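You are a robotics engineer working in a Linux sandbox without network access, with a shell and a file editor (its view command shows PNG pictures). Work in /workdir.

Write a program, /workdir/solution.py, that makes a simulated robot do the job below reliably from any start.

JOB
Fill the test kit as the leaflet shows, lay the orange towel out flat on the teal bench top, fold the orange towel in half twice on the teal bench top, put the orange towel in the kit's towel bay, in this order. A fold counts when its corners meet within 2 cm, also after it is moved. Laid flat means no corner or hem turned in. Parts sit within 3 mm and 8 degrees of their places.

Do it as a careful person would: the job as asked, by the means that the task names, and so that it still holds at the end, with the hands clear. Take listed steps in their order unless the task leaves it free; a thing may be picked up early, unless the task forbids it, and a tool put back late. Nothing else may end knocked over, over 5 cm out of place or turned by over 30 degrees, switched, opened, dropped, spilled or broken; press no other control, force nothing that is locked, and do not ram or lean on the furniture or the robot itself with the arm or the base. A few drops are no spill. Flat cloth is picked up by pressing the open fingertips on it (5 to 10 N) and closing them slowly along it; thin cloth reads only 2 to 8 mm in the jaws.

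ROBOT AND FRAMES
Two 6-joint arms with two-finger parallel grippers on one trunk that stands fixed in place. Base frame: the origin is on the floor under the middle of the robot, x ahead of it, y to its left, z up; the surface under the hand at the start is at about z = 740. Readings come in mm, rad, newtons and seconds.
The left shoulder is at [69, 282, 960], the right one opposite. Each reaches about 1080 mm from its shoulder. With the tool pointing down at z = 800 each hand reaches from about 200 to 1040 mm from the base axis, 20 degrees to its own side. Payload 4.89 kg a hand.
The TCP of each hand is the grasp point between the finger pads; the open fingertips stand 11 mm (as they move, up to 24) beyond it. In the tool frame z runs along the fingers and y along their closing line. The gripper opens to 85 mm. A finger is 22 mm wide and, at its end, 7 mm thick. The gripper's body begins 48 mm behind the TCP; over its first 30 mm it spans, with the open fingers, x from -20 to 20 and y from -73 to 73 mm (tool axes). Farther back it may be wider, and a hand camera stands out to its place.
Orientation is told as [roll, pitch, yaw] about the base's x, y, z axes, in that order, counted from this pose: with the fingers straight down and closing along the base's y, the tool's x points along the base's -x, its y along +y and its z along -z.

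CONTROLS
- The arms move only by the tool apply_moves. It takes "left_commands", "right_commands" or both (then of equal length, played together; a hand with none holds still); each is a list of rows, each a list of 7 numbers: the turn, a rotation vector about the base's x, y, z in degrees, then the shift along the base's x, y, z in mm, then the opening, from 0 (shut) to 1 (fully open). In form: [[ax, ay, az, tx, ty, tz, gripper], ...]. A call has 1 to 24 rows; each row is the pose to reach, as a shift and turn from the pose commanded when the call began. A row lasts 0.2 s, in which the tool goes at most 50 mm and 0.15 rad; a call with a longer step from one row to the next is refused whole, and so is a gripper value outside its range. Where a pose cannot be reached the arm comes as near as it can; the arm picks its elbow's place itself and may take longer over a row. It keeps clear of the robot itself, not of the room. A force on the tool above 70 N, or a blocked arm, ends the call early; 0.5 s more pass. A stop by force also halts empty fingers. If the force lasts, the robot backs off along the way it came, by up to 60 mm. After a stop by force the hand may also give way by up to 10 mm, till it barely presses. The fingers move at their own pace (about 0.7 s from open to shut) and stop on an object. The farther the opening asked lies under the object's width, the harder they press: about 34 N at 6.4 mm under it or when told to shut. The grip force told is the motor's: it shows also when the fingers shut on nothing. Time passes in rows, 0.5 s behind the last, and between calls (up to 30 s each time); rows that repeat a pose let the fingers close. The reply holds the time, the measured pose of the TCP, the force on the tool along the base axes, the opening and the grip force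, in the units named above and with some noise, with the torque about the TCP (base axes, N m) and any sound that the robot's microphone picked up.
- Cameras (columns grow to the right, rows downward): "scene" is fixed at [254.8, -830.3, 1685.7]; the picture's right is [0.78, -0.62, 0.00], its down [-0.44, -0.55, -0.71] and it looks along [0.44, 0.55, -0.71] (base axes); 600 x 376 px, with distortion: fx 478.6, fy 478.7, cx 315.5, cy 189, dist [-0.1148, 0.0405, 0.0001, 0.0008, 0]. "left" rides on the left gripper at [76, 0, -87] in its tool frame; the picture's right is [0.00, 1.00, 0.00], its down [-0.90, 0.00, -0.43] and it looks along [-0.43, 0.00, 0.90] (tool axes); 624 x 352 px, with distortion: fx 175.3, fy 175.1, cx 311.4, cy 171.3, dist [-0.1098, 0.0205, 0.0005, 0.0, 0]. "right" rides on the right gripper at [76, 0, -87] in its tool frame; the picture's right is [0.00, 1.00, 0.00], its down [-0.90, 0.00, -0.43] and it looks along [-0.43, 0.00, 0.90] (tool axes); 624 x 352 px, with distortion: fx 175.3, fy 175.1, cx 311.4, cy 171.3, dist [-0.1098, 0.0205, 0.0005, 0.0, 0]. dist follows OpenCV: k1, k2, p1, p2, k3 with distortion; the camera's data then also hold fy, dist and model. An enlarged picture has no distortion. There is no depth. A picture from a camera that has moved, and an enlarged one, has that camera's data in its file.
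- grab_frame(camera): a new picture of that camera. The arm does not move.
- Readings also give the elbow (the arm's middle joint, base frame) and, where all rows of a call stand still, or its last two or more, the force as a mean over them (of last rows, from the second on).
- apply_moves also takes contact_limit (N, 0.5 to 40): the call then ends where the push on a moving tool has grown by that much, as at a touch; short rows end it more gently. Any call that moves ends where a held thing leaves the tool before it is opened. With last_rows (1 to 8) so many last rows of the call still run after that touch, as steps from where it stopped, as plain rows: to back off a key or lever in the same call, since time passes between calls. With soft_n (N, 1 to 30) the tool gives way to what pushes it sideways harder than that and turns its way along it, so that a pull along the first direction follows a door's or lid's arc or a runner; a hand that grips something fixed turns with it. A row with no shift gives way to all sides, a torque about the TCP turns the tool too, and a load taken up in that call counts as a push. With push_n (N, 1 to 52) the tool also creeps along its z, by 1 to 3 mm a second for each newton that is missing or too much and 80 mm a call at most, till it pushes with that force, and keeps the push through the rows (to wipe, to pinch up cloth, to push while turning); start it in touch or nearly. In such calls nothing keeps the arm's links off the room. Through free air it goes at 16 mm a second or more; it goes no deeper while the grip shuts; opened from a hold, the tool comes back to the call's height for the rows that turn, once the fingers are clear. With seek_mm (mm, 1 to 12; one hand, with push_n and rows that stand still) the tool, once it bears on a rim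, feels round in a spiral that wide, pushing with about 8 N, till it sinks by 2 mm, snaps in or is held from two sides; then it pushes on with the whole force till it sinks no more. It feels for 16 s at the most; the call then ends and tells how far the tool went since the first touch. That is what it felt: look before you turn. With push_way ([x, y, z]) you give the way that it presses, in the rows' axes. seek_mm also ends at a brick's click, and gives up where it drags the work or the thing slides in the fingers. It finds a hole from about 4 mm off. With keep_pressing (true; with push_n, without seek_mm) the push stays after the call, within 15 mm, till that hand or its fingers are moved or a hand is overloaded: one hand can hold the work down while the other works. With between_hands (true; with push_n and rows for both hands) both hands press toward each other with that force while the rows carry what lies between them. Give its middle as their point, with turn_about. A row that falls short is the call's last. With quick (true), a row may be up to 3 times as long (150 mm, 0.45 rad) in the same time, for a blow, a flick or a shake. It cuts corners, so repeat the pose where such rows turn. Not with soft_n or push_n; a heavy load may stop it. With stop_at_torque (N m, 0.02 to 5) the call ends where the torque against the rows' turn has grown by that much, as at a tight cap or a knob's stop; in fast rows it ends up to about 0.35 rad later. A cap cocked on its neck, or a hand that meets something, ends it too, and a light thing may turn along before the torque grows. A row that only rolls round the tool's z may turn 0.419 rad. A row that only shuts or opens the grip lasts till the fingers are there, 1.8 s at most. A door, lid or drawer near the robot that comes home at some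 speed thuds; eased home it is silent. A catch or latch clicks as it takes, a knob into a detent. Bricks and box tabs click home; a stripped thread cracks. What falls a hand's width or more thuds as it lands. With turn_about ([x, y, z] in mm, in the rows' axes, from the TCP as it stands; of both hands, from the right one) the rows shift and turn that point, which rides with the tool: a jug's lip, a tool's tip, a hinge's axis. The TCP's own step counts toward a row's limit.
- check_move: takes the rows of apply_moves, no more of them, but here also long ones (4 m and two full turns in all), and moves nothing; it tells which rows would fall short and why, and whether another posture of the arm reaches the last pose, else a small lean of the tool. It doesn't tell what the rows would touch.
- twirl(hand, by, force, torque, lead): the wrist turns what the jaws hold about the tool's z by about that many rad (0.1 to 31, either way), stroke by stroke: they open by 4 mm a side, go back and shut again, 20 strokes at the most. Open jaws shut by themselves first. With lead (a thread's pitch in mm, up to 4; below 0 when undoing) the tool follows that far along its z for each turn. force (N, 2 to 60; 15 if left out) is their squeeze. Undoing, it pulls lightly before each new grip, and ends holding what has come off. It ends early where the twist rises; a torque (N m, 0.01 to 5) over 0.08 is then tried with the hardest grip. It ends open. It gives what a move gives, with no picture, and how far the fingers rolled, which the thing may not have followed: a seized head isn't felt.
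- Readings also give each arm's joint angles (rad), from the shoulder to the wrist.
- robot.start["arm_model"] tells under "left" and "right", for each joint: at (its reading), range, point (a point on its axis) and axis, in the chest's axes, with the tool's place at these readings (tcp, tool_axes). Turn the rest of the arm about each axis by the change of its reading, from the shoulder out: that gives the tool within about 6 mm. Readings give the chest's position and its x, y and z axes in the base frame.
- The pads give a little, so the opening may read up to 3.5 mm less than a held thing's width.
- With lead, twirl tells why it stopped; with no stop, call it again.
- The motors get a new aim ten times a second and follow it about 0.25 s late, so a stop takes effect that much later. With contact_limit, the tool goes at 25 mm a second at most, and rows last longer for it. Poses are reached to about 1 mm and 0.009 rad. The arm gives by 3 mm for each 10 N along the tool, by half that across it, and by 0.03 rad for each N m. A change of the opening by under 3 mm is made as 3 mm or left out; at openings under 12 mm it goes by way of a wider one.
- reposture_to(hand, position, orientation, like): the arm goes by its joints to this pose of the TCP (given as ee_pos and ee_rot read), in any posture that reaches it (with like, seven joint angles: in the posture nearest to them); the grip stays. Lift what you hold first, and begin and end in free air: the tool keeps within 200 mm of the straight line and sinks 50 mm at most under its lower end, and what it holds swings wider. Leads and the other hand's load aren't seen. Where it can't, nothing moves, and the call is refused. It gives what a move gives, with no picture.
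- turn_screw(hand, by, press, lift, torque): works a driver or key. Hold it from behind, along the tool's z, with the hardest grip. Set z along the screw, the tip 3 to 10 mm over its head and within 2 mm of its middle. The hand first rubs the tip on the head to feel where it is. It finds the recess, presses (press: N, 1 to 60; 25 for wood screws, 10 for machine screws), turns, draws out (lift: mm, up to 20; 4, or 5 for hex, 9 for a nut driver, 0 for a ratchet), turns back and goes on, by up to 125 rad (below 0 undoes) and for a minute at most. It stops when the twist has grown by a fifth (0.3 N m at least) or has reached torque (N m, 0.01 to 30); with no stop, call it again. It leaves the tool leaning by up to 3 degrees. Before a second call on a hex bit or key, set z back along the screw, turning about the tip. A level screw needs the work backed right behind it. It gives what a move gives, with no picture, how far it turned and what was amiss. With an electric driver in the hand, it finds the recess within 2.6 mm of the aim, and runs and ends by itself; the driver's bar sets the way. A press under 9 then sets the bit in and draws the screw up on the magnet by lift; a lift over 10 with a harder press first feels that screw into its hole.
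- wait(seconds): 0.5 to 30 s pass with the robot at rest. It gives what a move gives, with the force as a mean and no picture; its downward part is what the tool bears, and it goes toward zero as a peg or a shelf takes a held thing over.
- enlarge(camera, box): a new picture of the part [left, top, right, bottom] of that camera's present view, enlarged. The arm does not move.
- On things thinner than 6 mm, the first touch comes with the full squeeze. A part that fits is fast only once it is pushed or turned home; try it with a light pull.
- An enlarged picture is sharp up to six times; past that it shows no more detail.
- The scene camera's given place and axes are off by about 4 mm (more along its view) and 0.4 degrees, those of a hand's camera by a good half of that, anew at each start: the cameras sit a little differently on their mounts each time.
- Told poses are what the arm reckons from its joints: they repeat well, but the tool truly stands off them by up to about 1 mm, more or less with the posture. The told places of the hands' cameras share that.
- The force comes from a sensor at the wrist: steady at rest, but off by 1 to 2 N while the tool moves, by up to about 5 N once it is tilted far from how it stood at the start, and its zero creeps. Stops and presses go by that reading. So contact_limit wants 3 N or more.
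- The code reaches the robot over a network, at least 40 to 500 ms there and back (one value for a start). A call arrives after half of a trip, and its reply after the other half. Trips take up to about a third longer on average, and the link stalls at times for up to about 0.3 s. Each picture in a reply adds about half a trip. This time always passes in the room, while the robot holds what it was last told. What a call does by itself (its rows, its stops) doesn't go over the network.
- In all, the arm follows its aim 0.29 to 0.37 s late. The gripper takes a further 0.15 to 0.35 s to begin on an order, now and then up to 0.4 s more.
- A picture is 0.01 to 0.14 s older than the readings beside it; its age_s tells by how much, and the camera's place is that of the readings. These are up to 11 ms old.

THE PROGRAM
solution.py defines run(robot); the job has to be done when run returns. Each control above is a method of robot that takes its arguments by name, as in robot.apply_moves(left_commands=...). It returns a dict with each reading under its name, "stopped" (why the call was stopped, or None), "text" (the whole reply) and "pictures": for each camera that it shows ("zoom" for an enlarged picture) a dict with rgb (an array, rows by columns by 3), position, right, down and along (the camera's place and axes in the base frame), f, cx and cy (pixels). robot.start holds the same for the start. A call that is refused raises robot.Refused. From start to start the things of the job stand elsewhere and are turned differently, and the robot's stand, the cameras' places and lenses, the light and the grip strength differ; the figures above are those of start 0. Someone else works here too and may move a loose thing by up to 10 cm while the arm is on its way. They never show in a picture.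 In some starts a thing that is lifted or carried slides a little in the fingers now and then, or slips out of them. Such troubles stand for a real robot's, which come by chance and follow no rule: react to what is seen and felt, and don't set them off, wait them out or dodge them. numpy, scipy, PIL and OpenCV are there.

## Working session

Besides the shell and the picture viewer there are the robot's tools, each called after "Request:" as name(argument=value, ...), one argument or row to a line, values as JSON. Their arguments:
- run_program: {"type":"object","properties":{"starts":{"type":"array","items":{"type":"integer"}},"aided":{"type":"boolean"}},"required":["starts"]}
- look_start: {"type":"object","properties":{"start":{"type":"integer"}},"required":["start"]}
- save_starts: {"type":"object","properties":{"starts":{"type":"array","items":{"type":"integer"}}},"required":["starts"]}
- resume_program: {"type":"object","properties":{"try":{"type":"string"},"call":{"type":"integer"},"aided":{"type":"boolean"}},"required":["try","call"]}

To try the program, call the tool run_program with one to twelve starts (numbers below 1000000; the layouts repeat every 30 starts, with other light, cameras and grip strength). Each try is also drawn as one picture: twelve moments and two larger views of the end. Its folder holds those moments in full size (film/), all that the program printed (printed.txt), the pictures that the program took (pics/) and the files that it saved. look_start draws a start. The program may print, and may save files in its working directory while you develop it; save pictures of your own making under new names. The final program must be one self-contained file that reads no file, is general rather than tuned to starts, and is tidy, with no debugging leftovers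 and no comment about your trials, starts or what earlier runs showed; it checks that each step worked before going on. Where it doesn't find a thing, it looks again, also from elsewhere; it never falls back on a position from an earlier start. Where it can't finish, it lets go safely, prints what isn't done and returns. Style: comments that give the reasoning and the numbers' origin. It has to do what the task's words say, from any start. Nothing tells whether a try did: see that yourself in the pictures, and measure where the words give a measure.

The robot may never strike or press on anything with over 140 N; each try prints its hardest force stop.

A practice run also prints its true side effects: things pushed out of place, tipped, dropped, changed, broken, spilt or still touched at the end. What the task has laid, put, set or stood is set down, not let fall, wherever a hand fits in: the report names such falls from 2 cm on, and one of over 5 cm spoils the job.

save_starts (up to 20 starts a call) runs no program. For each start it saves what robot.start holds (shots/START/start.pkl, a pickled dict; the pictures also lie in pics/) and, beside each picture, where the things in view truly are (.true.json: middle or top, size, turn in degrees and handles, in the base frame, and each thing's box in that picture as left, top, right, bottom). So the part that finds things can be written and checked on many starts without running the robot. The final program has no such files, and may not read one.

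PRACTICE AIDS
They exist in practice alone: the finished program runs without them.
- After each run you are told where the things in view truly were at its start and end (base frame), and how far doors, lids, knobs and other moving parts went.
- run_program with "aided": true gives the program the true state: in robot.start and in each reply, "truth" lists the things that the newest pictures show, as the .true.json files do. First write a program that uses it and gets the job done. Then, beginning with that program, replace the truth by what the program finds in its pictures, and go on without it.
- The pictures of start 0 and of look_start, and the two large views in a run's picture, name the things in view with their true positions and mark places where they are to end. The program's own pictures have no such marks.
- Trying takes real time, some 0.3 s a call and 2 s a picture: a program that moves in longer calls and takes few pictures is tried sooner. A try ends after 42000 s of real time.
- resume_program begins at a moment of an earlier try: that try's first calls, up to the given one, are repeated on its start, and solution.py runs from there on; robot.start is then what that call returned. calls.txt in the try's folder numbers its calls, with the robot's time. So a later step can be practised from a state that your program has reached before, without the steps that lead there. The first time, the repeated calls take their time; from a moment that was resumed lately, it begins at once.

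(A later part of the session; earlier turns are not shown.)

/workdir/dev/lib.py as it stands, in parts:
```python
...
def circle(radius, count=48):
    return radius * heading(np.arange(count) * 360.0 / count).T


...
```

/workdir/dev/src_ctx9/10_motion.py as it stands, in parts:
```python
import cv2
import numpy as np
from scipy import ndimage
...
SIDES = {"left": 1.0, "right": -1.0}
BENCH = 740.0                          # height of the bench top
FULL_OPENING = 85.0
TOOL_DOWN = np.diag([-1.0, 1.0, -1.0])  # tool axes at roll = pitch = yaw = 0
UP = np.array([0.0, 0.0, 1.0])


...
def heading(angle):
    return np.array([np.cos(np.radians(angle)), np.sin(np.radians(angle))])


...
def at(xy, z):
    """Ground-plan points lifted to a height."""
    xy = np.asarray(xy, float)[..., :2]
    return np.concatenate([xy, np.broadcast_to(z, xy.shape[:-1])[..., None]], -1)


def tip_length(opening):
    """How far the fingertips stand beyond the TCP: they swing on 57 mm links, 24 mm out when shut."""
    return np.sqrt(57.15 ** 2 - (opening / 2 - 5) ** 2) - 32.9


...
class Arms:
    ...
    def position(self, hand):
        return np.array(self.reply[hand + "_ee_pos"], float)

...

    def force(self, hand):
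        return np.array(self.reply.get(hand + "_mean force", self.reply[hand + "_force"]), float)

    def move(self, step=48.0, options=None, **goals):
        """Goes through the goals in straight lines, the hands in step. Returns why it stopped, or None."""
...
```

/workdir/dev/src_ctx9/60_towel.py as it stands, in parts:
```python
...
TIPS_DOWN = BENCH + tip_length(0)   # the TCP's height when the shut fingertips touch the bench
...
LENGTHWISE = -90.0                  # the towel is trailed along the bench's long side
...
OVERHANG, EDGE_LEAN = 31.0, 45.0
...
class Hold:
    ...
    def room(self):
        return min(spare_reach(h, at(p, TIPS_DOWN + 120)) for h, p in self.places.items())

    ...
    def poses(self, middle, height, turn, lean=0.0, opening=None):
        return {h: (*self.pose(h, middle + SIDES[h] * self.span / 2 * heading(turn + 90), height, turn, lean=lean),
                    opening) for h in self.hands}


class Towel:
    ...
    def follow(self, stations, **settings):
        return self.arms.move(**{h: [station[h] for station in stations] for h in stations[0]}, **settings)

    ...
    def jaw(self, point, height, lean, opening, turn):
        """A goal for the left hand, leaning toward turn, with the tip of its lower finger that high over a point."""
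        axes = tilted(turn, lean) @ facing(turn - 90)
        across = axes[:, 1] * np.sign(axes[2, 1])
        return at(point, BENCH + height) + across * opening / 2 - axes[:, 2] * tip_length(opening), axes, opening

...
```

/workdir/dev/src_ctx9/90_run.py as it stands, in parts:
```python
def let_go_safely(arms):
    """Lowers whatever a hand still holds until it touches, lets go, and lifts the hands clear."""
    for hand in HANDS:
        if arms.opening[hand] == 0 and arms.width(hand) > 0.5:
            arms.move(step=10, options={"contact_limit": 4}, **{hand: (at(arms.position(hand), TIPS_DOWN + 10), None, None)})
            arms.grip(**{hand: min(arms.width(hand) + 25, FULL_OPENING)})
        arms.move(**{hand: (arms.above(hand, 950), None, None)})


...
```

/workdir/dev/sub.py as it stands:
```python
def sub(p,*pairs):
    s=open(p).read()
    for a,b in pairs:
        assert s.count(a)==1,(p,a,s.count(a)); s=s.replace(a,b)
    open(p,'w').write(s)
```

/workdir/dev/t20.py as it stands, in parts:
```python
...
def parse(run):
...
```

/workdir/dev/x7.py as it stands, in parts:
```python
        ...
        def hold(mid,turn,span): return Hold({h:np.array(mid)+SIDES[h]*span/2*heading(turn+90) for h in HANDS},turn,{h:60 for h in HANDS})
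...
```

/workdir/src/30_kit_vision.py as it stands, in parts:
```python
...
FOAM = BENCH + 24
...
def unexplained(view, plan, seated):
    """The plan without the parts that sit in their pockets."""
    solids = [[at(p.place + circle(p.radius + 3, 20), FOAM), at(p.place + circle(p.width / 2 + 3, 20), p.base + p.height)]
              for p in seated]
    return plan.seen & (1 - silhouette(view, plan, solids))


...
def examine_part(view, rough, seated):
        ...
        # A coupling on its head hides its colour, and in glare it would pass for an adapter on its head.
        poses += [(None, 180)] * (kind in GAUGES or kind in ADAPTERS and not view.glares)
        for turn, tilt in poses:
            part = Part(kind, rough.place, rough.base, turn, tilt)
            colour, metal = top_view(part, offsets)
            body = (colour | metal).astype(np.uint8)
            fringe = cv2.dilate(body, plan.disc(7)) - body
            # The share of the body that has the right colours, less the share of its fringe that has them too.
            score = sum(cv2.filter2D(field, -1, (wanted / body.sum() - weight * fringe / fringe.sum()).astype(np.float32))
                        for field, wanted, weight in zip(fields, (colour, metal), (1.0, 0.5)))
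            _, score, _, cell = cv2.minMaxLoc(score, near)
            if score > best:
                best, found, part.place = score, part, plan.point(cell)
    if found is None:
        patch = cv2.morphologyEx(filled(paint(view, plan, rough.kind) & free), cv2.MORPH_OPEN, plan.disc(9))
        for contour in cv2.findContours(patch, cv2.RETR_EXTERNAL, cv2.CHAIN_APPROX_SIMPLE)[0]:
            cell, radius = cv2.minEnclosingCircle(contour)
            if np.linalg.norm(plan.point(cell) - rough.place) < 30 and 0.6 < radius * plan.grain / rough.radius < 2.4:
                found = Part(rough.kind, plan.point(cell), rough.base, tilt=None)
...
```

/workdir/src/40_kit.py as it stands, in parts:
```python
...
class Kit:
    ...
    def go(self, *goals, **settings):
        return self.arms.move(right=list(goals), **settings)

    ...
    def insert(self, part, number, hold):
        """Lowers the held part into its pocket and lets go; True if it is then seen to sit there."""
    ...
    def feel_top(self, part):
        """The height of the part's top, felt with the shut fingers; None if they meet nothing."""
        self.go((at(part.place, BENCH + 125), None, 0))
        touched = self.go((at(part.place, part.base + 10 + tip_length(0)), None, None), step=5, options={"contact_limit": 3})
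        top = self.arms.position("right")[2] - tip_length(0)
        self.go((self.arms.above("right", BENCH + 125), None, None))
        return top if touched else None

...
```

```bash
cd /workdir; sed -n 1,260p src/60*.py
```

```text
# ---------------------------------------------------------------- spreading and folding the towel

TIPS_DOWN = BENCH + tip_length(0)   # the TCP's height when the shut fingertips touch the bench
# A pinch raises a ridge only with 45 mm of cloth or more between the fingers; by a hem, 12 mm of it stay outside.
HEM_INSET, HEM_PINCH, WIDE_PINCH = 37.5, 50.0, 64.0
LENGTHWISE = -90.0                  # the towel is trailed along the bench's long side
# A pinch from above catches only the top layer or two, so the folded towel is taken by an edge that juts out over
# the bench's left side: far enough for a finger to get under it, not so far that it hangs down. The conveyor
# beside the bench leaves room for a lean of 48 degrees.
OVERHANG, EDGE_LEAN = 31.0, 45.0
TWO_SHEETS, FOUR_SHEETS = 1.5, 3.1  # the jaws read 2.3 to 2.9 mm on two sheets and 3.3 to 5.1 mm on four


class Hold:
    """One or two pinches on a line of the towel. turn is the direction across that line, in which they close."""

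    def __init__(self, places, turn, openings, twists=None):
        self.places, self.turn, self.openings = places, turn, openings
        self.twists = twists or {h: 0.0 for h in places}
        self.hands = list(places)
        self.middle = np.mean(list(places.values()), axis=0)
        self.span = 2 * np.linalg.norm(places[self.hands[0]] - self.middle)
        # The cameras point along the line toward the right hand's end, which is away from the leaflet. Between
        # close hands there is no room for the left one.
        self.wrists = {h: -90 if h == "left" and 0 < self.span < 150 else 90 for h in places}

    def room(self):
        return min(spare_reach(h, at(p, TIPS_DOWN + 120)) for h, p in self.places.items())

    def pose(self, hand, point, height, turn, twist=0.0, lean=0.0):
        """A hand's goal with its fingertips that high over a point, leaning toward the direction turn."""
        # check_move gave these least spans for upright hands; each degree of outward lean wins 10 mm.
        least = np.interp(turn, [-115, -90, -60, -20, 40, 90], [280, 230, 170, 105, 105, 180])
        splay = max(least - self.span, 0) / 10 if len(self.hands) == 2 else 0.0
        axes = (tilted(turn, lean) @ tilted(turn + 90 * SIDES[hand], splay)
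                @ facing(min(turn + self.wrists[hand] + twist, most_yaw(hand, point))))
        return at(point, BENCH + height) - axes[:, 2] * tip_length(0), axes

    def poses(self, middle, height, turn, lean=0.0, opening=None):
        return {h: (*self.pose(h, middle + SIDES[h] * self.span / 2 * heading(turn + 90), height, turn, lean=lean),
                    opening) for h in self.hands}


class Towel:
    """Both hands spread and fold the towel; the left one stows it."""

    def __init__(self, arms, eyes, kit):
        self.arms, self.eyes, self.kit = arms, eyes, kit
        self.front = self.left_edge = None
        self.last_seen = kit.case.origin + (50, 565)
        self.leading = np.zeros(2)      # the way in which the towel was last trailed
        self.chance = np.random.default_rng(0)

    def lane(self):
        """The two ends of the stretch along which the towel is trailed: beside the case, before the leaflet."""
        x, y = self.front + 182, max(self.kit.case.origin[1] + 186, -130)
        while spare_reach("left", (x + 135, y, TIPS_DOWN + 290)) < 12 and y < 0:
            y += 5
        return np.array([x, y]), np.array([x, y + 370])

    def parked(self, hand, beside):
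        side = SIDES[hand]
        return np.array([450, side * max(side * beside + 330, 330), 1050])

    def travel(self, goals):
        """Takes both hands to their goals over the things on the bench. They change places along x only while
        they are well apart along y, or the forearms would cross."""
        def apart(places):
            shift = max(280 - (places["left"][1] - places["right"][1]), 0) / 2
            return {h: places[h] + (0, SIDES[h] * shift, 0) for h in HANDS}

        raised = {h: self.arms.above(h, 850) for h in HANDS}
        legs = [{h: (place, None, None) for h, place in places.items()} for places in (raised, apart(raised))]
        legs += [{h: (place, *goals[h][1:]) for h, place in apart({h: goals[h][0] for h in HANDS}).items()}, goals]
        return self.follow(legs)

    def look_from(self, post, hand):
        self.travel({h: (post if h == hand else self.parked(h, post[1]), facing(), FULL_OPENING) for h in HANDS})
        return self.eyes.look(hand, WIDE)

    def measure_bench(self):
        """Finds the bench's front left corner. Seen from two places and from opposite wrist angles it also gives away
        the shift of the left camera on its mount, which would count twice in the second fold."""
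        def errors(q):
            for view in views:
                view.remount(np.array([*q[2:], 0, 0, 0]))
            return np.concatenate([view.on_plane(pixel, BENCH) - q[:2] for view, pixel in zip(views, pixels)])

        for x, y, z in ((70, 760, 1130), (0, 860, 1220), (0, 640, 1220)):
            corner = find_bench_corner(self.look_from(at(self.kit.case.origin + (x, y), z), "left"))
            if corner is None:
                continue
            views = []
            for offset, yaw in (((200, -45), -90), ((45, -45), -90), ((45, -45), 90)):
                self.arms.move(left=(at(corner + offset + CAMERA_ARM * heading(yaw), 900), facing(yaw), None))
                views.append(self.eyes.look("left", WIDE))
            corners = [find_bench_corner(view) for view in views]
            if all(c is not None and np.linalg.norm(c - corner) < 20 for c in corners):
                pixels = [view.pixels(at(c, BENCH)) for view, c in zip(views, corners)]
                fit = least_squares(errors, [*corner, 0, 0, 0]).x
                self.front, self.left_edge, *self.eyes.mount["left"][:3] = fit
                return
        raise Unfinished("the bench's edges are not to be seen")

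    def observe(self, z=BENCH + 2):
        """The towel's outline, from where it was last seen or else from all along the bench."""
        posts = [self.last_seen] + [np.array([self.front + 230, self.left_edge - y]) for y in (520, 200, 880)]
        shape = None
        for _ in range(6):
            post = at(posts.pop(0) + (15, 0), 1080)
            shape = find_towel(self.look_from(post, "right" if spare_reach("right", post) > 20 else "left"), z) or shape
            if shape is not None:
                self.last_seen = shape.middle
                posts.insert(0, shape.middle)
            if not posts or shape is not None and shape.whole:
                break
        if shape is None:
            raise Unfinished("the towel is not to be seen")
        return shape

    def on_top(self, place):
        """Whether both fingers of a pinch there come down on the bench."""
        return place[0] > self.front + 42 and place[1] < self.left_edge - 42

    def follow(self, stations, **settings):
        return self.arms.move(**{h: [station[h] for station in stations] for h in stations[0]}, **settings)

    def hover(self, hold):
        goals = {h: (*hold.pose(h, p, 90, hold.turn, hold.twists[h]), hold.openings[h]) for h, p in hold.places.items()}
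        for h in set(HANDS) - set(goals):
            goals[h] = (self.parked(h, hold.middle[1] + 120 * SIDES[h]), facing(), None)
        return not self.travel(goals)

    def holding(self, hands):
        return all(self.arms.width(h) > 0.5 for h in hands)

    def pinch(self, hold, raised=False):
        """Pinches up a ridge with each hand; a hand that comes up empty tries again, wider. Cloth that is raised
        above the bench is felt for first."""
        def goal(hand, height, opening):
            return (*hold.pose(hand, hold.places[hand], height, hold.turn, hold.twists[hand]), opening)

        if not self.hover(hold):
            return False
        hands, thickness = hold.hands, 2.0
        if raised:
            hand, opening = hands[0], hold.openings[hands[0]]
            self.arms.move(step=5, options={"contact_limit": 3}, **{hand: goal(hand, 0, opening)})
            thickness = self.arms.position(hand)[2] - tip_length(opening) - BENCH
        for wider in (0, 12, 22):
            openings = {h: min(hold.openings[h] + wider, FULL_OPENING - 1) for h in hands}
            heights = {h: thickness + 5 + tip_length(openings[h]) - tip_length(0) for h in hands}
            if wider:
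                self.arms.grip(**openings)
            self.arms.move(**{h: goal(h, heights[h], openings[h]) for h in hands})
            parts = np.linspace(0, 1, int(max(openings.values()) / 7) + 2)
            self.arms.move(options={"push_n": 8},
                           **{h: [goal(h, heights[h], openings[h] * (1 - part)) for part in parts] for h in hands})
            self.arms.move(step=12, **{h: goal(h, thickness + 18, 0) for h in hands})
            hands = [h for h in hold.hands if not self.holding([h])]
            if not hands:
                return True
        self.let_go(hold.hands, WIDE_PINCH)
        return False

    def let_go(self, hands, opening):
        self.arms.grip(**{h: opening for h in hands})
        self.lift_off(hands)

    def lift_off(self, hands):
        self.arms.move(step=25, **{h: (self.arms.above(h, TIPS_DOWN + 75), None, None) for h in hands})

    def smooth_out(self, hold, place, turn, way, height, drag=0.0, opening=WIDE_PINCH):
        """Opens the fingers while they press: the rear one stays and pins the cloth, the front one wipes it out."""
        ahead = way * heading(turn)
        self.follow([hold.poses(place + (drag * min(k, 1) + width / 2) * ahead, height, turn, opening=width)
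                     for k, width in enumerate([0, *np.linspace(0, opening, 6)])], options={"push_n": 6})
        self.lift_off(hold.hands)

    def set_down(self, hold, end, way):
        """Lands the flap that hangs out of the fingers so that it points ahead, and wipes the ridge flat."""
        ahead = self.leading = way * heading(LENGTHWISE)
        low = 3 + max(self.arms.width(h) for h in hold.hands) / 2
        # Going back on the last stretch keeps the flap from being tucked under.
        back = end - 18 * ahead
        self.follow([hold.poses(end, low + 24, LENGTHWISE), hold.poses(back, low, LENGTHWISE)], step=15)
        self.smooth_out(hold, back, LENGTHWISE, way, low, drag=22)

    # ------------------------------------------------------------ laying it flat

    def seat_at(self, shape, tip, inward):
        """Place, closing direction and opening for pinching the towel by a tip, closing roughly along inward."""
        if tip.square:
            across, along = sorted(tip.sides, key=lambda side: -side @ inward)
            return tip.place + across * HEM_INSET + along * 15, angle_of(across), HEM_PINCH
        return shape.seat(tip.place, inward, 20), angle_of(inward), WIDE_PINCH

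    def hold_for(self, shape, edge):
        """The way for the two hands to take an edge by its ends, or None."""
        for tips in (edge.tips, edge.tips[::-1]):
            seats = {h: self.seat_at(shape, tip, -edge.outward) for h, tip in zip(HANDS, tips)}
            turn = wrapped(angle_of(seats["left"][0] - seats["right"][0]) - 90)
            hold = Hold({h: s[0] for h, s in seats.items()}, turn, {h: s[2] for h, s in seats.items()},
                        {h: wrapped(s[1] - turn, 180) for h, s in seats.items()})
            if -118 < turn <= 62 and hold.room() > 10 and hold.span > 150 and all(map(self.on_top, hold.places.values())):
                return hold
        return None

    def spread(self, hold, outward):
        """Lifts an edge, draws it taut and trails the towel down behind it."""
        if not self.pinch(hold):
            return
        way = np.sign(outward @ heading(hold.turn))
        start, end = self.lane()[::-int(way)]
        middle = (start + end) / 2
        hold.span = min(hold.span - 8, SIDE)
        stopped = self.follow([hold.poses(hold.middle + (middle - hold.middle) * (0.2 + 0.8 * part),
                                          130 + 170 * min(1.5 * part, 1), hold.turn + (LENGTHWISE - hold.turn) * part)
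                               for part in (0, 0.33, 0.67, 1)], step=40)
        if not stopped and hold.span < SIDE - 10:
            stations = []
            for hold.span in np.arange(hold.span + 8, SIDE + 1, 8):
                stations.append(hold.poses(middle, 300, LENGTHWISE))
            self.follow(stations, options={"contact_limit": 3})
            left, right = (self.arms.position(h) + self.arms.axes(h)[:, 2] * tip_length(0) for h in HANDS)
            hold.span = np.linalg.norm(left - right) - 5
        self.follow([hold.poses(start, 285, LENGTHWISE), hold.poses(end - 0.04 * (end - start), 38, LENGTHWISE)], step=35)
        self.set_down(hold, end, way)
        self.last_seen = end - 0.2 * (end - start)

    def drag(self, place, closing, opening, raised=False):
        """Lifts the towel by one pinch and trails it out to its length, within reach of both hands."""
        hand = max(HANDS, key=lambda h: spare_reach(h, at(place, 900)))
        hold = Hold({hand: place}, wrapped(closing + 90, 180) - 90, {hand: opening})
        if not self.pinch(hold, raised):
            return
        way = SIDES[hand]
        start, end = self.lane()[::-int(way)]
        other = "right" if hand == "left" else "left"
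        self.arms.move(**{hand: (at(place, TIPS_DOWN + (300 if raised else 220)), None, None),
                          other: (self.parked(other, end[1]), None, None)})
        self.follow([hold.poses(start + part * (end - start), z, LENGTHWISE)
                     for part, z in ((-0.1 if hand == "left" else 0, 340), (0.96, 38))], step=40)
        self.set_down(hold, end, way)
        self.last_seen = end - 0.35 * (end - start)

    def wipe_corner(self, quad, k):
        outward = unit(quad.outward[k - 1] + quad.outward[k])
        # A corner that is turned in reaches twice as far inward as its fold does; the wipe begins behind it.
        inset = np.clip(2 * quad.blunt[k] + 14, 36, 90)
        place = quad.corners[k] - inset * outward
        hand = max(HANDS, key=lambda h: spare_reach(h, at(place, 900)))
        hold = Hold({hand: place}, wrapped(angle_of(outward) + 90, 180) - 90, {hand: 0.0})
        if self.hover(hold):
            self.follow([hold.poses(place, 5, hold.turn)])
            self.smooth_out(hold, place, hold.turn, np.sign(outward @ heading(hold.turn)), 5,
                            opening=min(inset + 14, FULL_OPENING))
```

```bash
cd /workdir; sed -n 261,500p src/60*.py
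```

```text
    def improve(self, shape, idle, turn_over=False):
        """Takes the likeliest hem. The longer nothing has improved, the more is left to chance. Trailed the other
        way, the towel comes to lie on its other face."""
        choices = []
        for edge in shape.edges():
            hold = self.hold_for(shape, edge) if edge.length > 170 else None
            if hold is None:
                continue
            cost = 0.8 * max(290 - edge.length, 0) + 4 * max(edge.length - 305, 0) + 1.5 * edge.bulge + 0.3 * edge.dent
            cost += sum(35 * (not tip.square) + 20 * (not tip.real) for tip in edge.tips)
            cost += sum(min(300 * shape.roughness(p, hold.turn + hold.twists[h]), 50) for h, p in hold.places.items())
            # What trailed has hung free and is likely to be a hem; the edge that led was bunched in the fingers.
            cost += 30 * edge.outward @ self.leading + self.chance.uniform(0, 50 * idle)
            choices.append((cost, hold, -edge.outward if turn_over else edge.outward))
        if choices:
            self.spread(*min(choices, key=lambda choice: choice[0])[1:])
            return
        seats = [(60 * tip.square + self.chance.uniform(0, 50 * idle) + np.linalg.norm(tip.place - shape.middle),
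                  self.seat_at(shape, tip, unit(shape.middle - tip.place))) for tip in shape.tips]
        seats = [(merit, seat) for merit, seat in seats if self.on_top(seat[0])] + [(0, (shape.middle, 0, WIDE_PINCH))]
        self.drag(*max(seats, key=lambda seat: seat[0])[1])

    def lay_flat(self):
        """Works on the towel until its outline is a full square, and returns that."""
        best, idle, wipes = 0.0, 0, 0
        for attempt in range(20):
            shape = self.observe()
            quad = Quad(shape)
            # Wrinkles leave a corner up to 7 mm short of where its hems meet; one that is turned in stays 13 mm short.
            blunt = quad.blunt.max()
            # Smooth cloth covers 94 to 97 % of the taut square. A ripple is put up with only if it keeps coming back.
            smooth = shape.share > (0.938 if attempt < 8 else 0.92)
            if smooth and quad.measures(SIDE, SIDE, 4) and (blunt < 5 or wipes):
                return quad
            nearly = shape.share > 0.9 and quad.lengths.min() > 0.92 * SIDE and quad.lengths.max() < 1.05 * SIDE
            if nearly and 5 <= blunt < 45 and wipes < (2 if blunt < 11 else 1):
                wipes += 1
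                for k in np.flatnonzero(quad.blunt >= max(5, blunt / 2)):
                    self.wipe_corner(quad, k)
            elif nearly and 11 <= blunt < 45:
                # A corner that wiping does not open is underneath, and too light to fall open when it hangs.
                self.improve(shape, 0, turn_over=True)
                quad, wipes = Quad(self.observe()), 0
                k = (quad.blunt * ((quad.corners - self.last_seen) @ self.leading < 0)).argmax()
                if 11 <= quad.blunt[k] < 45:
                    self.wipe_corner(quad, k)
            elif self.kit.case.covers(shape.middle, 20):
                self.drag(shape.seat(self.kit.case.point(BAY_MIDDLE), heading(0), 35), 0, WIDE_PINCH, raised=True)
            else:
                idle = 0 if shape.share > best + 0.03 else min(idle + 1, 3)
                best, wipes = max(best, shape.share), 0
                self.improve(shape, idle)
        raise Unfinished("the towel does not lie flat")

    # ------------------------------------------------------------ folding and stowing

    def first_fold(self, quad):
        """Lifts the towel by its midline, so that it hangs doubled, and trails it down toward the robot."""
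        k = quad.side_toward(90)
        left, right = quad.middles[k], quad.middles[k - 2]
        along = unit(left - right)
        hold = Hold({"left": left - 16 * along, "right": right + 16 * along}, wrapped(angle_of(along) - 90),
                    {h: HEM_PINCH for h in HANDS})
        if not self.pinch(hold):
            return False
        depth = SIDE / 2 - HEM_PINCH / 2
        # Beside the leaflet, and not so near the trunk or so far to the left that the right arm runs out of room.
        start = np.array([max(self.front + 335, 615), min(self.left_edge - 220, 370)])
        while spare_reach("right", at(start - (0, hold.span / 2), TIPS_DOWN + depth + 35)) < 15:
            start[1] -= 5
        self.follow([hold.poses(hold.middle, depth + 35, hold.turn), hold.poses(start, depth + 35, 0)], step=25)
        landing = ((0, depth + 18), (125, depth - 20), (225, 25), (260, 8))
        self.follow([hold.poses(start - (x, 0), z, 0) for x, z in landing], step=30)
        # The ridge stands up between the fingers; going on with them half open lays it over into the crease.
        self.arms.grip(left=26, right=26)
        self.follow([hold.poses(start - (x, 0), z, 0) for x, z in ((300, 10), (320, 78))], step=20)
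        self.last_seen = start - (200, 0)
        return True

    def slide(self, quad, length, facing_now, overhang):
        """Draws the folded towel under the lightly pressing fingertips till the side that now faces that direction
        overhangs the left edge. The layers cling to each other better than to the bench, so they move as one."""
        k = quad.side_toward(facing_now)
        middle, turn = quad.axis(k)
        turn, behind = wrapped(turn), SIDE / 4 - 8
        place = middle + ((quad.middles[k - 2] - middle) @ heading(turn) + length - behind) * heading(turn)
        end = np.array([place[0], self.left_edge + overhang - behind])
        touch = BENCH + tip_length(FULL_OPENING)
        if self.travel({"left": (at(place, 850), facing(turn), FULL_OPENING),
                        "right": (self.parked("right", place[1]), facing(), None)}):
            return False
        self.arms.move(left=(at(place, touch + 10), None, None))
        self.arms.move(left=(at(place, touch - 4), None, None), step=2, options={"contact_limit": 3})
        # The turn is finished before a corner can swing out over the edge.
        for goal in (np.maximum(place, end - (0, 80)), end):
            self.arms.move(left=(at(goal, self.arms.position("left")[2]), facing(90), None), step=12,
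                           options={"push_n": 3})
        self.lift_off(["left"])
        self.last_seen = middle + end - place
        return np.linalg.norm(self.arms.position("left")[:2] - end) < 10

    def jaw(self, point, height, lean, opening, turn):
        """A goal for the left hand, leaning toward turn, with the tip of its lower finger that high over a point."""
        axes = tilted(turn, lean) @ facing(turn - 90)
        across = axes[:, 1] * np.sign(axes[2, 1])
        return at(point, BENCH + height) + across * opening / 2 - axes[:, 2] * tip_length(opening), axes, opening

    def take_edge(self, quad, aside, thickness):
        """Takes all layers by the overhanging side, that far ahead of its middle: the lower finger comes up under
        them, then the upper one shuts. Returns the fingertips' place and the outward direction, or None if the jaws
        hold less than that thickness."""
        middle, turn = quad.axis(quad.side_toward(90))
        outward = heading(turn)
        brink = middle + aside * heading(turn - 90)
        brink = brink + (self.left_edge - brink[1]) / outward[1] * outward

        def stations(*path):
            return [self.jaw(brink + out * outward, z, EDGE_LEAN, opening, turn) for out, z, opening in path]

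        if self.travel({"left": stations((48, 70, 84))[0], "right": (self.parked("right", brink[1]), facing(), None)}):
            return None
        self.arms.move(left=stations((48, -15, 84)), step=30)
        self.arms.move(left=stations((35, -32, 84), (6, -32, 84)), step=20, options={"contact_limit": 8})
        # The hem sticks to the pad, so the finger swings outward as it rises, to keep the cloth straight.
        self.arms.move(left=stations((14, -20, 76), (15, -10, 64), (11, 8, 50)), step=8)
        self.arms.move(left=stations(*[(11, 8, opening) for opening in (38, 26, 14, 0)]))
        self.arms.grip(left=0)
        if self.arms.width("left") > thickness:
            return brink + 11 * outward, turn
        self.arms.move(left=stations((20, 8, 40), (55, 25, 40), (55, 80, 40)), step=15)
        return None

    def pick_up(self, quad, facing_now, overhang, aside, thickness):
        """Slides the folded towel to the edge and takes it there; a grip that misses a layer is tried again with more
        overhang. Returns the outline, the fingertips' place and the outward direction, or None."""
        length = quad.length_toward(facing_now)
        for more in (0, 3, 7, 11):
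            if not self.slide(quad, length, facing_now, overhang + more):
                return None
            quad, facing_now = Quad(self.observe()), 90
            if not quad.measures(max(length, SIDE / 2), SIDE / 2, 14):
                return None
            # The end that juts out droops and looks short, so the overhang is told from the other end.
            if abs(quad.middles[:, 1].min() + length - self.left_edge - overhang - more) < 9:
                taken = self.take_edge(quad, aside, thickness)
                if taken:
                    return (quad, *taken)
                quad = Quad(self.observe())
        return None

    def second_fold(self, quad):
        """Turns the overhanging end of the strip over onto its other end, as one turns a page."""
        # The corners are on the long side away from the robot, so the grip is a little to that side.
        aside, length = 12.0, quad.length_toward(90)
        taken = self.pick_up(quad, 90, OVERHANG, aside, TWO_SHEETS)
        if not taken:
            return False
        quad, seat, turn = taken
        outward = heading(turn)
        reach = (seat - quad.corners[(quad.corners @ heading(turn - 135)).argmax()]) @ outward
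        far = seat - reach * outward

        def stations(*path):
            return [self.jaw(far + s * outward, z, lean, opening, turn) for s, z, lean, opening in path]

        self.arms.move(left=stations((240, 58, 35, 0), (160, 118, 0.1, 0)), step=20)
        # The lying half may have slid meanwhile; from up here its end is in plain view.
        shape = find_towel(self.eyes.look("left", [162, 40, 462, 250]), BENCH + 3)
        if shape is not None:
            along, across = turned(shape.outline - far, -turn).T
            end = along[(np.abs(along) < 25) & (np.abs(across + 35) < 18)]
            flanks = across[np.abs(along - 35) < 12]
            if len(end) > 25 and len(flanks) > 30 and abs(np.ptp(flanks) - SIDE / 2) < 15:
                far = far + turned((np.median(end), (flanks.min() + flanks.max()) / 2 - aside), turn)
        # The hem falls beyond the fingertips by as much as it stands in the jaws, less 4 mm that the lying half is
        # pushed on. Stowing will work the top layers back by 2 mm and sideways by 3, which is allowed for here.
        bite = np.clip(length - (seat - far) @ outward, 14, 28)
        end, far = bite - 4 - 2, far + 3 * heading(turn + 90)
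        self.arms.move(left=stations((end + 80, 100, -25, 0), (end + 30, 55, -38, 0), (end, 12, -38, 0)), step=20)
        self.arms.move(left=stations(*[(end, 12, -38, opening) for opening in (14, 24, 34)]))
        self.arms.move(left=stations((end - 35, 12, -38, 34), (end - 50, 82, -38, 34)), step=12)
        self.last_seen = far + SIDE / 4 * outward
        return True

    def stow(self, quad):
        """Carries the stack by its free edges, which keeps the layers together, and trails it down into the bay."""
        self.kit.locate_case()
        aside = -15.0
        # The stack is stiffer than the strip, and its shortest layer needs a good hold too.
        taken = self.pick_up(quad, -90, OVERHANG + 3, aside, FOUR_SHEETS)
        if not taken:
            return False
        _, seat, turn = taken
        bay, along = self.kit.case.point(BAY_MIDDLE + (aside, 0)), 90 + self.kit.case.yaw

        def station(s, z, lean, opening=0.0):
            return self.jaw(bay + s * heading(along), BAY_FLOOR - BENCH + z, lean, opening, along)

        # Where the bay is at the end of the arm's reach, the hand leans flatter, then lands short and pushes on.
        for short, flatter in [(max(extra - 9, 0), min(extra, 9)) for extra in range(0, 45, 3)]:
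            if spare_reach("left", *station(short - 48, 120, EDGE_LEAN + flatter)[:2]) > 5:
                break
        lifting = [self.jaw(seat - s * heading(turn), z, EDGE_LEAN, 0, turn) for s, z in ((35, 60), (90, 125), (110, 185))]
        self.arms.move(left=lifting, right=[(self.parked("right", bay[1]), None, None)] * len(lifting), step=30)
        self.arms.move(left=station(short, 181, EDGE_LEAN + flatter), step=35)
        # The hanging crease touches down near the bay's far wall; the hand then draws back as it sinks.
        landing = ((short - 45, 165, 45 + flatter), (short - 48, 120, 45 + flatter), (short, 82, 45),
                   (short + 36, 42, 42), (short / 2 + 52, 17, 35), (52, 16, 35))
        self.arms.move(left=[station(*stop) for stop in landing], step=16)
        self.arms.move(left=[station(52, 16, 35, opening) for opening in (14, 26, 36)])
        self.arms.move(left=[station(84, 26, 35, 36), station(105, 96, 35, 36)], step=12)
        self.last_seen = bay
        return True

    def is_stowed(self):
        shape = self.observe(BAY_FLOOR + 9)
        inside = np.abs(self.kit.case.local(shape.outline) - BAY_MIDDLE) < BAY_SIZE / 2 + 3
        # A lower layer that has buckled shows only as a dent in a side.
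        quad = Quad(shape)
        return bool(inside.all()) and quad.measures(SIDE / 2, SIDE / 2, 8) and quad.ragged < 6

    def put_away(self):
        """A fold that has not come out neat is shaken out and made anew."""
        self.measure_bench()
        for _ in range(4):
            if not self.first_fold(self.lay_flat()):
                continue
            quad = Quad(self.observe())
            if not (quad.measures(SIDE, SIDE / 2, 10) and self.second_fold(quad)):
                continue
            quad = Quad(self.observe())
            if quad.measures(SIDE / 2, SIDE / 2, 8) and self.stow(quad) and self.is_stowed():
                return
        raise Unfinished("the towel is not folded neatly and stowed")
```

```bash
cd /workdir; awk 'length>120 {print FILENAME":"FNR": "length}' src/*.py; python3 - <<'E'
import ast,re
src=open('solution.py').read(); t=ast.parse(src)
names=[n.name for n in ast.walk(t) if isinstance(n,(ast.FunctionDef,ast.ClassDef))]
names+=[x.id for n in t.body if isinstance(n,ast.Assign) for y in n.targets for x in ast.walk(y) if isinstance(x,ast.Name)]
names+=[n.attr for n in ast.walk(t) if isinstance(n,ast.Attribute) and isinstance(n.ctx,ast.Store)]
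print([n for n in set(names) if len(re.findall(r'\b'+n+r'\b',src))<2])
print('force' , re.findall(r'.*\.force\(.*',src))
E
python3 -m pyflakes solution.py 2>&1 | head; grep -n "\.force(" dev/harness.py dev/x13.py dev/mock*.py; cat dev/harness.py
```

```text
src/30_kit_vision.py:181: 122
src/30_kit_vision.py:295: 122
src/40_kit.py:275: 125
src/60_towel.py:207: 122
src/60_towel.py:229: 122
src/60_towel.py:463: 123
src/90_run.py:7: 125
['UP']
force []
python3.13: No module named pyflakes
import time, pickle, traceback
T0=time.time()
LOG=open('log.txt','w')
np.set_printoptions(suppress=True,linewidth=200)
def log(*a): print(*a,file=LOG,flush=True)
NAMES=['blue test gauge', 'green test gauge', 'large test adapter', 'medium test adapter', 'red test gauge', 'small test adapter']
TABLE=np.array([[[508,44],[410,-153],[685,-119],[533,-139],[662,-26],[653,70]],[[652,85],[481,-119],[436,-20],[457,152],[544,-23],[346,92]],[[578,-77],[658,-162],[432,-47],[532,9],[707,-72],[604,123]],[[688,-179],[569,-178],[795,-163],[470,-295],[601,-274],[809,-110]],[[656,-119],[528,-83],[665,-196],[377,-83],[543,32],[368,-9]],[[538,10],[493,103],[639,-78],[649,118],[685,30],[793,110]],[[443,20],[623,-169],[527,-170],[568,85],[363,-100],[368,0]],[[627,0],[728,89],[414,-106],[604,115],[489,105],[430,124]],[[482,67],[659,-4],[665,105],[805,-203],[677,-151],[826,-16]],[[586,-121],[571,12],[497,-10],[500,-74],[691,-105],[705,8]],[[739,-122],[754,15],[570,-164],[523,-85],[649,-86],[582,-103]],[[337,-27],[566,-119],[515,-247],[331,-148],[481,24],[571,-254]],[[579,-103],[646,-204],[612,-289],[562,-300],[555,-189],[697,-76]],[[505,-143],[393,-1],[409,-241],[460,-4],[665,-7],[465,-61]],[[617,-20],[806,-93],[529,-43],[538,-102],[723,-100],[653,92]],[[536,-30],[625,-132],[766,-149],[547,-272],[540,-194],[592,-256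]],[[645,37],[547,-166],[770,-78],[472,-148],[534,26],[637,-92]],[[618,-99],[466,-49],[625,121],[667,24],[719,-109],[697,-37]],[[388,-112],[548,-173],[657,47],[621,-192],[659,-105],[561,-33]],[[650,-148],[760,-87],[395,-49],[513,-36],[642,13],[597,88]],[[741,-88],[602,37],[566,123],[511,-113],[580,-116],[441,-38]],[[493,3],[611,-31],[644,68],[708,-136],[784,40],[655,164]],[[451,51],[622,42],[581,139],[506,113],[417,-82],[546,-117]],[[717,43],[793,-233],[457,-136],[661,-104],[745,-140],[594,27]],[[478,-119],[703,-165],[335,-246],[360,-94],[634,53],[571,-114]],[[516,-34],[421,14],[669,67],[554,-136],[625,-67],[692,-116]],[[490,-236],[629,-215],[602,-49],[480,-32],[695,-2],[752,-232]],[[399,-154],[717,-213],[403,-291],[681,-104],[638,-20],[640,-180]],[[605,-159],[671,-67],[706,30],[495,-55],[712,-158],[566,59]],[[550,-109],[702,-125],[548,-26],[818,-73],[769,-219],[518,-220]]])
def layout(robot):
    seen={t['name']:t['centre'][:2] for t in robot.start.get('truth',[]) if t['name'] in NAMES}
    return int(np.argmax(sum((np.linalg.norm(TABLE[:,NAMES.index(n)]-p,axis=1)<6)*1 for n,p in seen.items())+np.zeros(30)))
def brief(x):
    if isinstance(x,np.ndarray): return x.round(1).tolist() if x.size<13 else '[..]'
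    if isinstance(x,(float,np.floating)): return round(float(x),2)
    if isinstance(x,dict): return {k:brief(v) for k,v in x.items()}
    if isinstance(x,(list,tuple)): return [brief(v) for v in x]
    if type(x).__name__=='Hold': return brief(x.places),round(x.turn),brief(x.twists),x.openings
    if isinstance(x,Part): return (x.kind,brief(x.place),brief(x.turn),x.tilt,x.base)
    if type(x).__name__=='Quad': return 'Q',x.lengths.round().tolist(),x.blunt.round(1).tolist(),round(float(x.ragged),1)
    if type(x).__name__=='Shape': return 'S',round(float(x.share),3),brief(x.middle),brief(Quad(x))
    if x is None or isinstance(x,(int,str,bool,np.bool_,np.integer)): return x
    return type(x).__name__
class Cap(Exception): pass
class Spy:
    def __init__(s,r):
        s.r=r; s.start=r.start; s.n=0; s.truth=r.start.get('truth',[]); s.shots=[]; s.eyes=None; s.tag=''; s.t=0; s.cap=1e9; s.realcap=1e9
    def __getattr__(s,k):
        f=getattr(s.r,k)
        if k=='Refused': return f
        def g(**a):
            s.n+=1; return f(**a)
        return g
    def towel(s):
        t=[t for t in s.truth if t['name']=='orange towel']
        return np.array(t[0]['own_corners'],float) if t else None
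    def enlarge(s,**k):
        r=s.r.enlarge(**k); s.n+=1; s.truth=r.get('truth',[])
        t=[t for t in s.truth if t['name']=='orange towel']
        s.shots.append(dict(n=s.n,hand=k['camera'],tag=s.tag,truth=s.truth,mount=s.eyes.mount[k['camera']],t=s.t))
        pickle.dump(s.shots,open('shots.pkl','wb'))
        log(f"  #{s.n} pic{len(s.shots)-1} {k['camera']}",*([np.array(t[0]['own_corners']).astype(int).tolist(),'open',t[0]['lies_open'],'top',t[0]['top_z']] if t else []))
        return r
    def apply_moves(s,**k):
        if s.t>s.cap or time.time()-T0>s.realcap: raise Cap()
        try: r=s.r.apply_moves(**k)
        except s.r.Refused as e: log('REFUSED',e,k); raise
        s.n+=1; s.t=r['t']
        hs=[h for h in HANDS if h+'_commands' in k]
        odd=[l for l in r['text'].splitlines() if any(w in l.lower() for w in ('short','sound','reach','slid','slip'))]
        log(f"  #{s.n} t{r['t']} r{time.time()-T0:.0f} n{len(k[hs[0]+'_commands'])}",*[f"{a}={b}" for a,b in k.items() if 'commands' not in a],
            *[f"{h[0].upper()}{r[h+'_ee_pos']} F{r[h+'_force']} w{r[h+'_grip_width']}" for h in hs],(r['stopped'] or '')[:110],' '.join(odd)[:200],*[np.array(t['own_corners']).astype(int).tolist() for t in r.get('truth',[]) if t['name']=='orange towel' and s.tag in('stow','take_edge','second_fold')])
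        return r
SPY=None
def watch(cls,*names):
    for n in names:
        def make(n,f):
            def g(self,*a,**k):
                log(n,*[brief(x) for x in a],brief(k) or ''); old=SPY.tag; SPY.tag=n
                r=f(self,*a,**k); SPY.tag=old
                if r is not None: log(n,'->',brief(r))
                return r
            setattr(cls,n,g)
        make(n,getattr(cls,n))
def rig(robot):
    global SPY
    SPY=Spy(robot); arms,eyes=Arms(SPY),Eyes(SPY); SPY.eyes=eyes
    return SPY,arms,eyes

def hook(robot):
    global SPY
    SPY=Spy(robot); init=Eyes.__init__
    def new(self,r): init(self,r); SPY.eyes=self
    Eyes.__init__=new
    return SPY
def kit_report(truth):
    T=[t for t in truth if t['name'].split()[-1] in('gauge','adapter','coupling')]
    return len(T),sum(t['foot_top_z'][0]==752 and t['tilt']<3 for t in T)
real_run=run
```

```bash
cd /workdir; python3 - <<'E'
import sys; sys.path.insert(0,'dev')
from sub import sub
sub('src/10_motion.py',
('''UP = np.array([0.0, 0.0, 1.0])
''',''),
('''    def force(self, hand):
        return np.array(self.reply.get(hand + "_mean force", self.reply[hand + "_force"]), float)

''',''),
('''import cv2
''','''"""Fills the test kit, then spreads the towel, folds it twice and lays it in the kit's bay.

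All is found with the two hand cameras. Lengths are in mm and angles in degrees, in the robot's base frame.
"""
import cv2
'''),
('''BENCH = 740.0                          # height of the bench top
''','''BENCH = 740.0                           # height of the bench top
'''))
sub('src/30_kit_vision.py',
('''    solids = [[at(p.place + circle(p.radius + 3, 20), FOAM), at(p.place + circle(p.width / 2 + 3, 20), p.base + p.height)]
              for p in seated]
''','''    solids = [[at(p.place + circle(p.radius + 3, 20), FOAM),
               at(p.place + circle(p.width / 2 + 3, 20), p.base + p.height)] for p in seated]
'''),
('''            score = sum(cv2.filter2D(field, -1, (wanted / body.sum() - weight * fringe / fringe.sum()).astype(np.float32))
                        for field, wanted, weight in zip(fields, (colour, metal), (1.0, 0.5)))
''','''            kernels = colour / body.sum() - fringe / fringe.sum(), metal / body.sum() - 0.5 * fringe / fringe.sum()
            score = sum(cv2.filter2D(field, -1, kernel.astype(np.float32)) for field, kernel in zip(fields, kernels))
'''))
sub('src/40_kit.py',
('''        touched = self.go((at(part.place, part.base + 10 + tip_length(0)), None, None), step=5, options={"contact_limit": 3})
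''','''        lowest = at(part.place, part.base + 10 + tip_length(0))
        touched = self.go((lowest, None, None), step=5, options={"contact_limit": 3})
'''))
sub('src/60_towel.py',
('''            if -118 < turn <= 62 and hold.room() > 10 and hold.span > 150 and all(map(self.on_top, hold.places.values())):
''','''            within_reach = -118 < turn <= 62 and hold.room() > 10 and hold.span > 150
            if within_reach and all(map(self.on_top, hold.places.values())):
'''),
('''        self.follow([hold.poses(start, 285, LENGTHWISE), hold.poses(end - 0.04 * (end - start), 38, LENGTHWISE)], step=35)
''','''        self.follow([hold.poses(start + part * (end - start), z, LENGTHWISE) for part, z in ((0, 285), (0.96, 38))],
                    step=35)
'''),
('''        lifting = [self.jaw(seat - s * heading(turn), z, EDGE_LEAN, 0, turn) for s, z in ((35, 60), (90, 125), (110, 185))]
''','''        lifting = [self.jaw(seat - s * heading(turn), z, EDGE_LEAN, 0, turn)
                   for s, z in ((35, 60), (90, 125), (110, 185))]
'''))
sub('src/90_run.py',
('''            arms.move(step=10, options={"contact_limit": 4}, **{hand: (at(arms.position(hand), TIPS_DOWN + 10), None, None)})
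''','''            lowest = at(arms.position(hand), TIPS_DOWN + 10)
            arms.move(step=10, options={"contact_limit": 4}, **{hand: (lowest, None, None)})
'''))
E
grep -n "\bUP\b" src/*.py dev/harness.py dev/x1[37].py dev/mock*.py; awk 'length>120 {print FILENAME":"FNR": "length}' src/*.py; python3 dev/build.py dev/harness.py dev/x13.py dev/x17.py; cat dev/mock2.py | head -70; cat dev/mock3.py | head -50
```

```text
"""kinematic mock: python3 dev/mock.py  (runs solution.py in /tmp/mock)"""
import os,sys,runpy,numpy as np,cv2,pickle
from scipy.spatial.transform import Rotation as R
D=np.diag([-1.,1,-1])
class Refused(Exception): pass
class Mock:
    Refused=Refused
    def __init__(s,states,start=3):
        s.start=pickle.load(open(f'/workdir/shots/{start}/start.pkl','rb')); s.t=0; s.states=states; s.k=0
        s.p={h:np.array(s.start[h+'_ee_pos'],float) for h in('left','right')}; s.a={h:D.copy() for h in s.p}; s.w={h:85. for h in s.p}; s.held=False
    def rep(s,st=None):
        r={'t':round(s.t,1),'stopped':st,'text':''}
        for h in s.p:
            r[h+'_ee_pos']=s.p[h].round(1).tolist(); r[h+'_ee_rot']=R.from_matrix(s.a[h]@D.T).as_euler('xyz').tolist(); r[h+'_force']=[0,0,0]; r[h+'_torque']=[0,0,0]
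            r[h+'_grip_width']=max(s.w[h],6.0); r[h+'_grip_force']=30 if s.w[h]<3 else 0
        return r
    def apply_moves(s,**k):
        st=None; n=set()
        for h in s.p:
            rows=k.get(h+'_commands')
            if rows is None: continue
            rows=np.array(rows,float); n.add(len(rows)); assert 1<=len(rows)<=24 and len(n)==1 and np.isfinite(rows).all()
            prev=np.zeros(7)
            for r in rows:
                turn=(R.from_rotvec(r[:3],degrees=True)*R.from_rotvec(prev[:3],degrees=True).inv()).magnitude(); d=np.linalg.norm(r[3:6]-prev[3:6])
                if d>50 or turn>(0.419 if d==0 else 0.15): raise Refused(f'{h} {d} {turn}')
                prev=r
            s.p[h]=s.p[h]+prev[3:6]; s.a[h]=R.from_rotvec(prev[:3],degrees=True).as_matrix()@s.a[h]; s.w[h]=prev[6]*85
            if 'push_n' in k: s.p[h][2]=764
            if s.p[h][2]<750: print('LOW',h,s.p[h])
        held=min(s.w.values())<2
        pass
        if (s.held and not held) or k.get('contact_limit')==3: s.k=min(s.k+1,len(s.states)-1)
        s.held=held; s.t+=0.2*n.pop()+0.7
        return s.rep(st)
    def wait(s,seconds): return s.rep()
    def enlarge(s,camera,box):
        A=s.a[camera]; o=s.p[camera]+A@[76,0,-87]; ax=np.array([[0,1,0],[-.903,0,-.43],[-.43,0,.903]])@A.T
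        z=624/(box[2]-box[0]); f=175.3*z; cx=(311.4-box[0])*z; cy=(171.3-box[1])*z; H=int((box[3]-box[1])*z)
        u,v=np.meshgrid(np.arange(624),np.arange(H)); rays=np.stack([(u-cx)/f,(v-cy)/f,np.ones(u.shape)],-1)@ax
        P=(o+rays*((742-o[2])/np.minimum(rays[...,2],-1e-3))[...,None])[...,:2].astype(np.float32)
        world=np.full((1600,1400,3),120,np.uint8); world[800-560:800+623,306:1000]=(78,130,128)
        poly=np.array(s.states[s.k],float); cv2.fillPoly(world,[(poly+(0,800)).astype(np.int32)],(205,100,30))
        im=cv2.remap(world,P[...,0],P[...,1]+800,cv2.INTER_LINEAR)
        tr=[{'name':'orange towel','own_corners':np.c_[poly[[0]*4],[741]*4].tolist(),'lies_open':1,'top_z':742}]
        return {'truth':tr,'pictures':{'zoom':dict(rgb=im,position=o,right=ax[0],down=ax[1],along=ax[2],f=f,cx=cx,cy=cy)}}
box=lambda a,b,c,d:[(a,c),(b,c),(b,d),(a,d)]
STATES=[box(345,640,-175,120),box(370,520,220,518),box(370,520,356,654),box(370,520,360,510),box(370,520,508,658),box(600,750,-520,-370)]
os.makedirs('/tmp/mock',exist_ok=True); os.chdir('/tmp/mock')
for start in map(int,sys.argv[1:] or [3]):
    g=runpy.run_path('/workdir/solution.py'); g=g['run'].__globals__
    def cal(self,*a,**k): self.case=g['Case']((536.5,-445),0)
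    g['Kit'].calibrate=cal; g['Kit'].fill=cal; g['Kit'].locate_case=cal; g['Kit'].check=lambda s:None
    m=Mock(STATES,start); g['run'](m); print('mock time',round(m.t),'state',m.k)
    if os.path.exists('log.txt'): os.system('grep -A14 Traceback log.txt')
"""kinematic mock: python3 dev/mock.py  (runs solution.py in /tmp/mock)"""
import os,sys,runpy,numpy as np,cv2,pickle
from scipy.spatial.transform import Rotation as R
D=np.diag([-1.,1,-1])
class Refused(Exception): pass
class Mock:
    Refused=Refused
    def __init__(s,states,start=3):
        s.start=pickle.load(open(f'/workdir/shots/{start}/start.pkl','rb')); s.t=0; s.states=states; s.k=0
        s.p={h:np.array(s.start[h+'_ee_pos'],float) for h in('left','right')}; s.a={h:D.copy() for h in s.p}; s.w={h:85. for h in s.p}; s.held=False
    def rep(s,st=None):
        r={'t':round(s.t,1),'stopped':st,'text':''}
        for h in s.p:
            r[h+'_ee_pos']=s.p[h].round(1).tolist(); r[h+'_ee_rot']=R.from_matrix(s.a[h]@D.T).as_euler('xyz').tolist(); r[h+'_force']=[0,0,0]; r[h+'_torque']=[0,0,0]
            r[h+'_grip_width']=max(s.w[h],6.0); r[h+'_grip_force']=30 if s.w[h]<3 else 0
        return r
    def apply_moves(s,**k):
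        st=None; n=set()
        for h in s.p:
            rows=k.get(h+'_commands')
            if rows is None: continue
            rows=np.array(rows,float); n.add(len(rows)); assert 1<=len(rows)<=24 and len(n)==1 and np.isfinite(rows).all()
            prev=np.zeros(7)
            for r in rows:
                turn=(R.from_rotvec(r[:3],degrees=True)*R.from_rotvec(prev[:3],degrees=True).inv()).magnitude(); d=np.linalg.norm(r[3:6]-prev[3:6])
                if d>50 or turn>(0.419 if d==0 else 0.15): raise Refused(f'{h} {d} {turn}')
                prev=r
            s.p[h]=s.p[h]+prev[3:6]; s.a[h]=R.from_rotvec(prev[:3],degrees=True).as_matrix()@s.a[h]; s.w[h]=prev[6]*85
            if 'push_n' in k: s.p[h][2]=764
            if s.p[h][2]<750: print('LOW',h,s.p[h])
        held=min(s.w.values())<2
        pass
        if (s.held and not held) or k.get('contact_limit')==3: s.k=min(s.k+1,len(s.states)-1)
        s.held=held; s.t+=0.2*n.pop()+0.7
        return s.rep(st)
    def wait(s,seconds): return s.rep()
    def enlarge(s,camera,box):
        A=s.a[camera]; o=s.p[camera]+A@[76,0,-87]; ax=np.array([[0,1,0],[-.903,0,-.43],[-.43,0,.903]])@A.T
        z=624/(box[2]-box[0]); f=175.3*z; cx=(311.4-box[0])*z; cy=(171.3-box[1])*z; H=int((box[3]-box[1])*z)
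        u,v=np.meshgrid(np.arange(624),np.arange(H)); rays=np.stack([(u-cx)/f,(v-cy)/f,np.ones(u.shape)],-1)@ax
        P=(o+rays*((742-o[2])/np.minimum(rays[...,2],-1e-3))[...,None])[...,:2].astype(np.float32)
        world=np.full((1600,1400,3),120,np.uint8); world[800-560:800+623,306:1000]=(78,130,128)
        poly=np.array(s.states[s.k],float); cv2.fillPoly(world,[(poly+(0,800)).astype(np.int32)],(205,100,30))
        im=cv2.remap(world,P[...,0],P[...,1]+800,cv2.INTER_LINEAR)
        tr=[{'name':'orange towel','own_corners':np.c_[poly[[0,1,4,3]],[741]*4].tolist(),'lies_open':1,'top_z':742}]
        return {'truth':tr,'pictures':{'zoom':dict(rgb=im,position=o,right=ax[0],down=ax[1],along=ax[2],f=f,cx=cx,cy=cy)}}
box=lambda a,b,c,d:[(a,c),(b,c),(b,d),(a,d)]
STATES=[[(400,-190),(691,-193),(695,66),(658,103),(402,102)]]
os.makedirs('/tmp/mock',exist_ok=True); os.chdir('/tmp/mock')
for start in map(int,sys.argv[1:] or [3]):
```

```bash
cd /workdir; (time python3 dev/mock2.py) 2>&1 | tail -15; (time python3 dev/mock3.py) 2>&1 | tail -15
```

```text
LOW left [444.99880217 450.45937267 746.22623911]
LOW left [457.08442    606.47203143 745.23339327]
LOW left [444.76044695 427.2919782  746.22623911]
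LOW left [429.89983087 606.48201104 745.23339327]
Done: the kit is full, and the towel lies folded in its bay.
kit0@2 0.97b1[g0] F1 0.50[g0] P 0.50[g0] F2 0.25[g0] P 0.25[g0] ST 0.24[g0]
mock time 147 state 5

real	0m9.570s
user	0m5.939s
sys	0m1.161s
Not done: the towel does not lie flat. Pockets still empty: red, green, blue, large, medium, small, coupling, coupling, coupling. The towel is not stowed.
kit0@2 0.95b27 W 0.96b27 FLIP 0.95b26 W 0.95b27 W 0.96b27 FLIP 0.95b26 W 0.96b27 W 0.95b26 FLIP 0.95b26 W 0.96b27 W 0.95b27 FLIP 0.95b26 W 0.95b26 W 0.96b27 FLIP 0.95b26 W 0.96b27 W 0.95b27 FLIP 0.95b26 W 0.96b27 W 0.95b27 FLIP 0.95b26 W 0.95b26 W 0.96b27 FLIP 0.95b27 W 0.95b26 W 0.96b27 FLIP 0.95b27 W 0.96b27 W 0.95b26 FLIP 0.95b26 W
mock time 506 state 0

real	0m27.776s
user	0m17.300s
sys	0m1.469s
```

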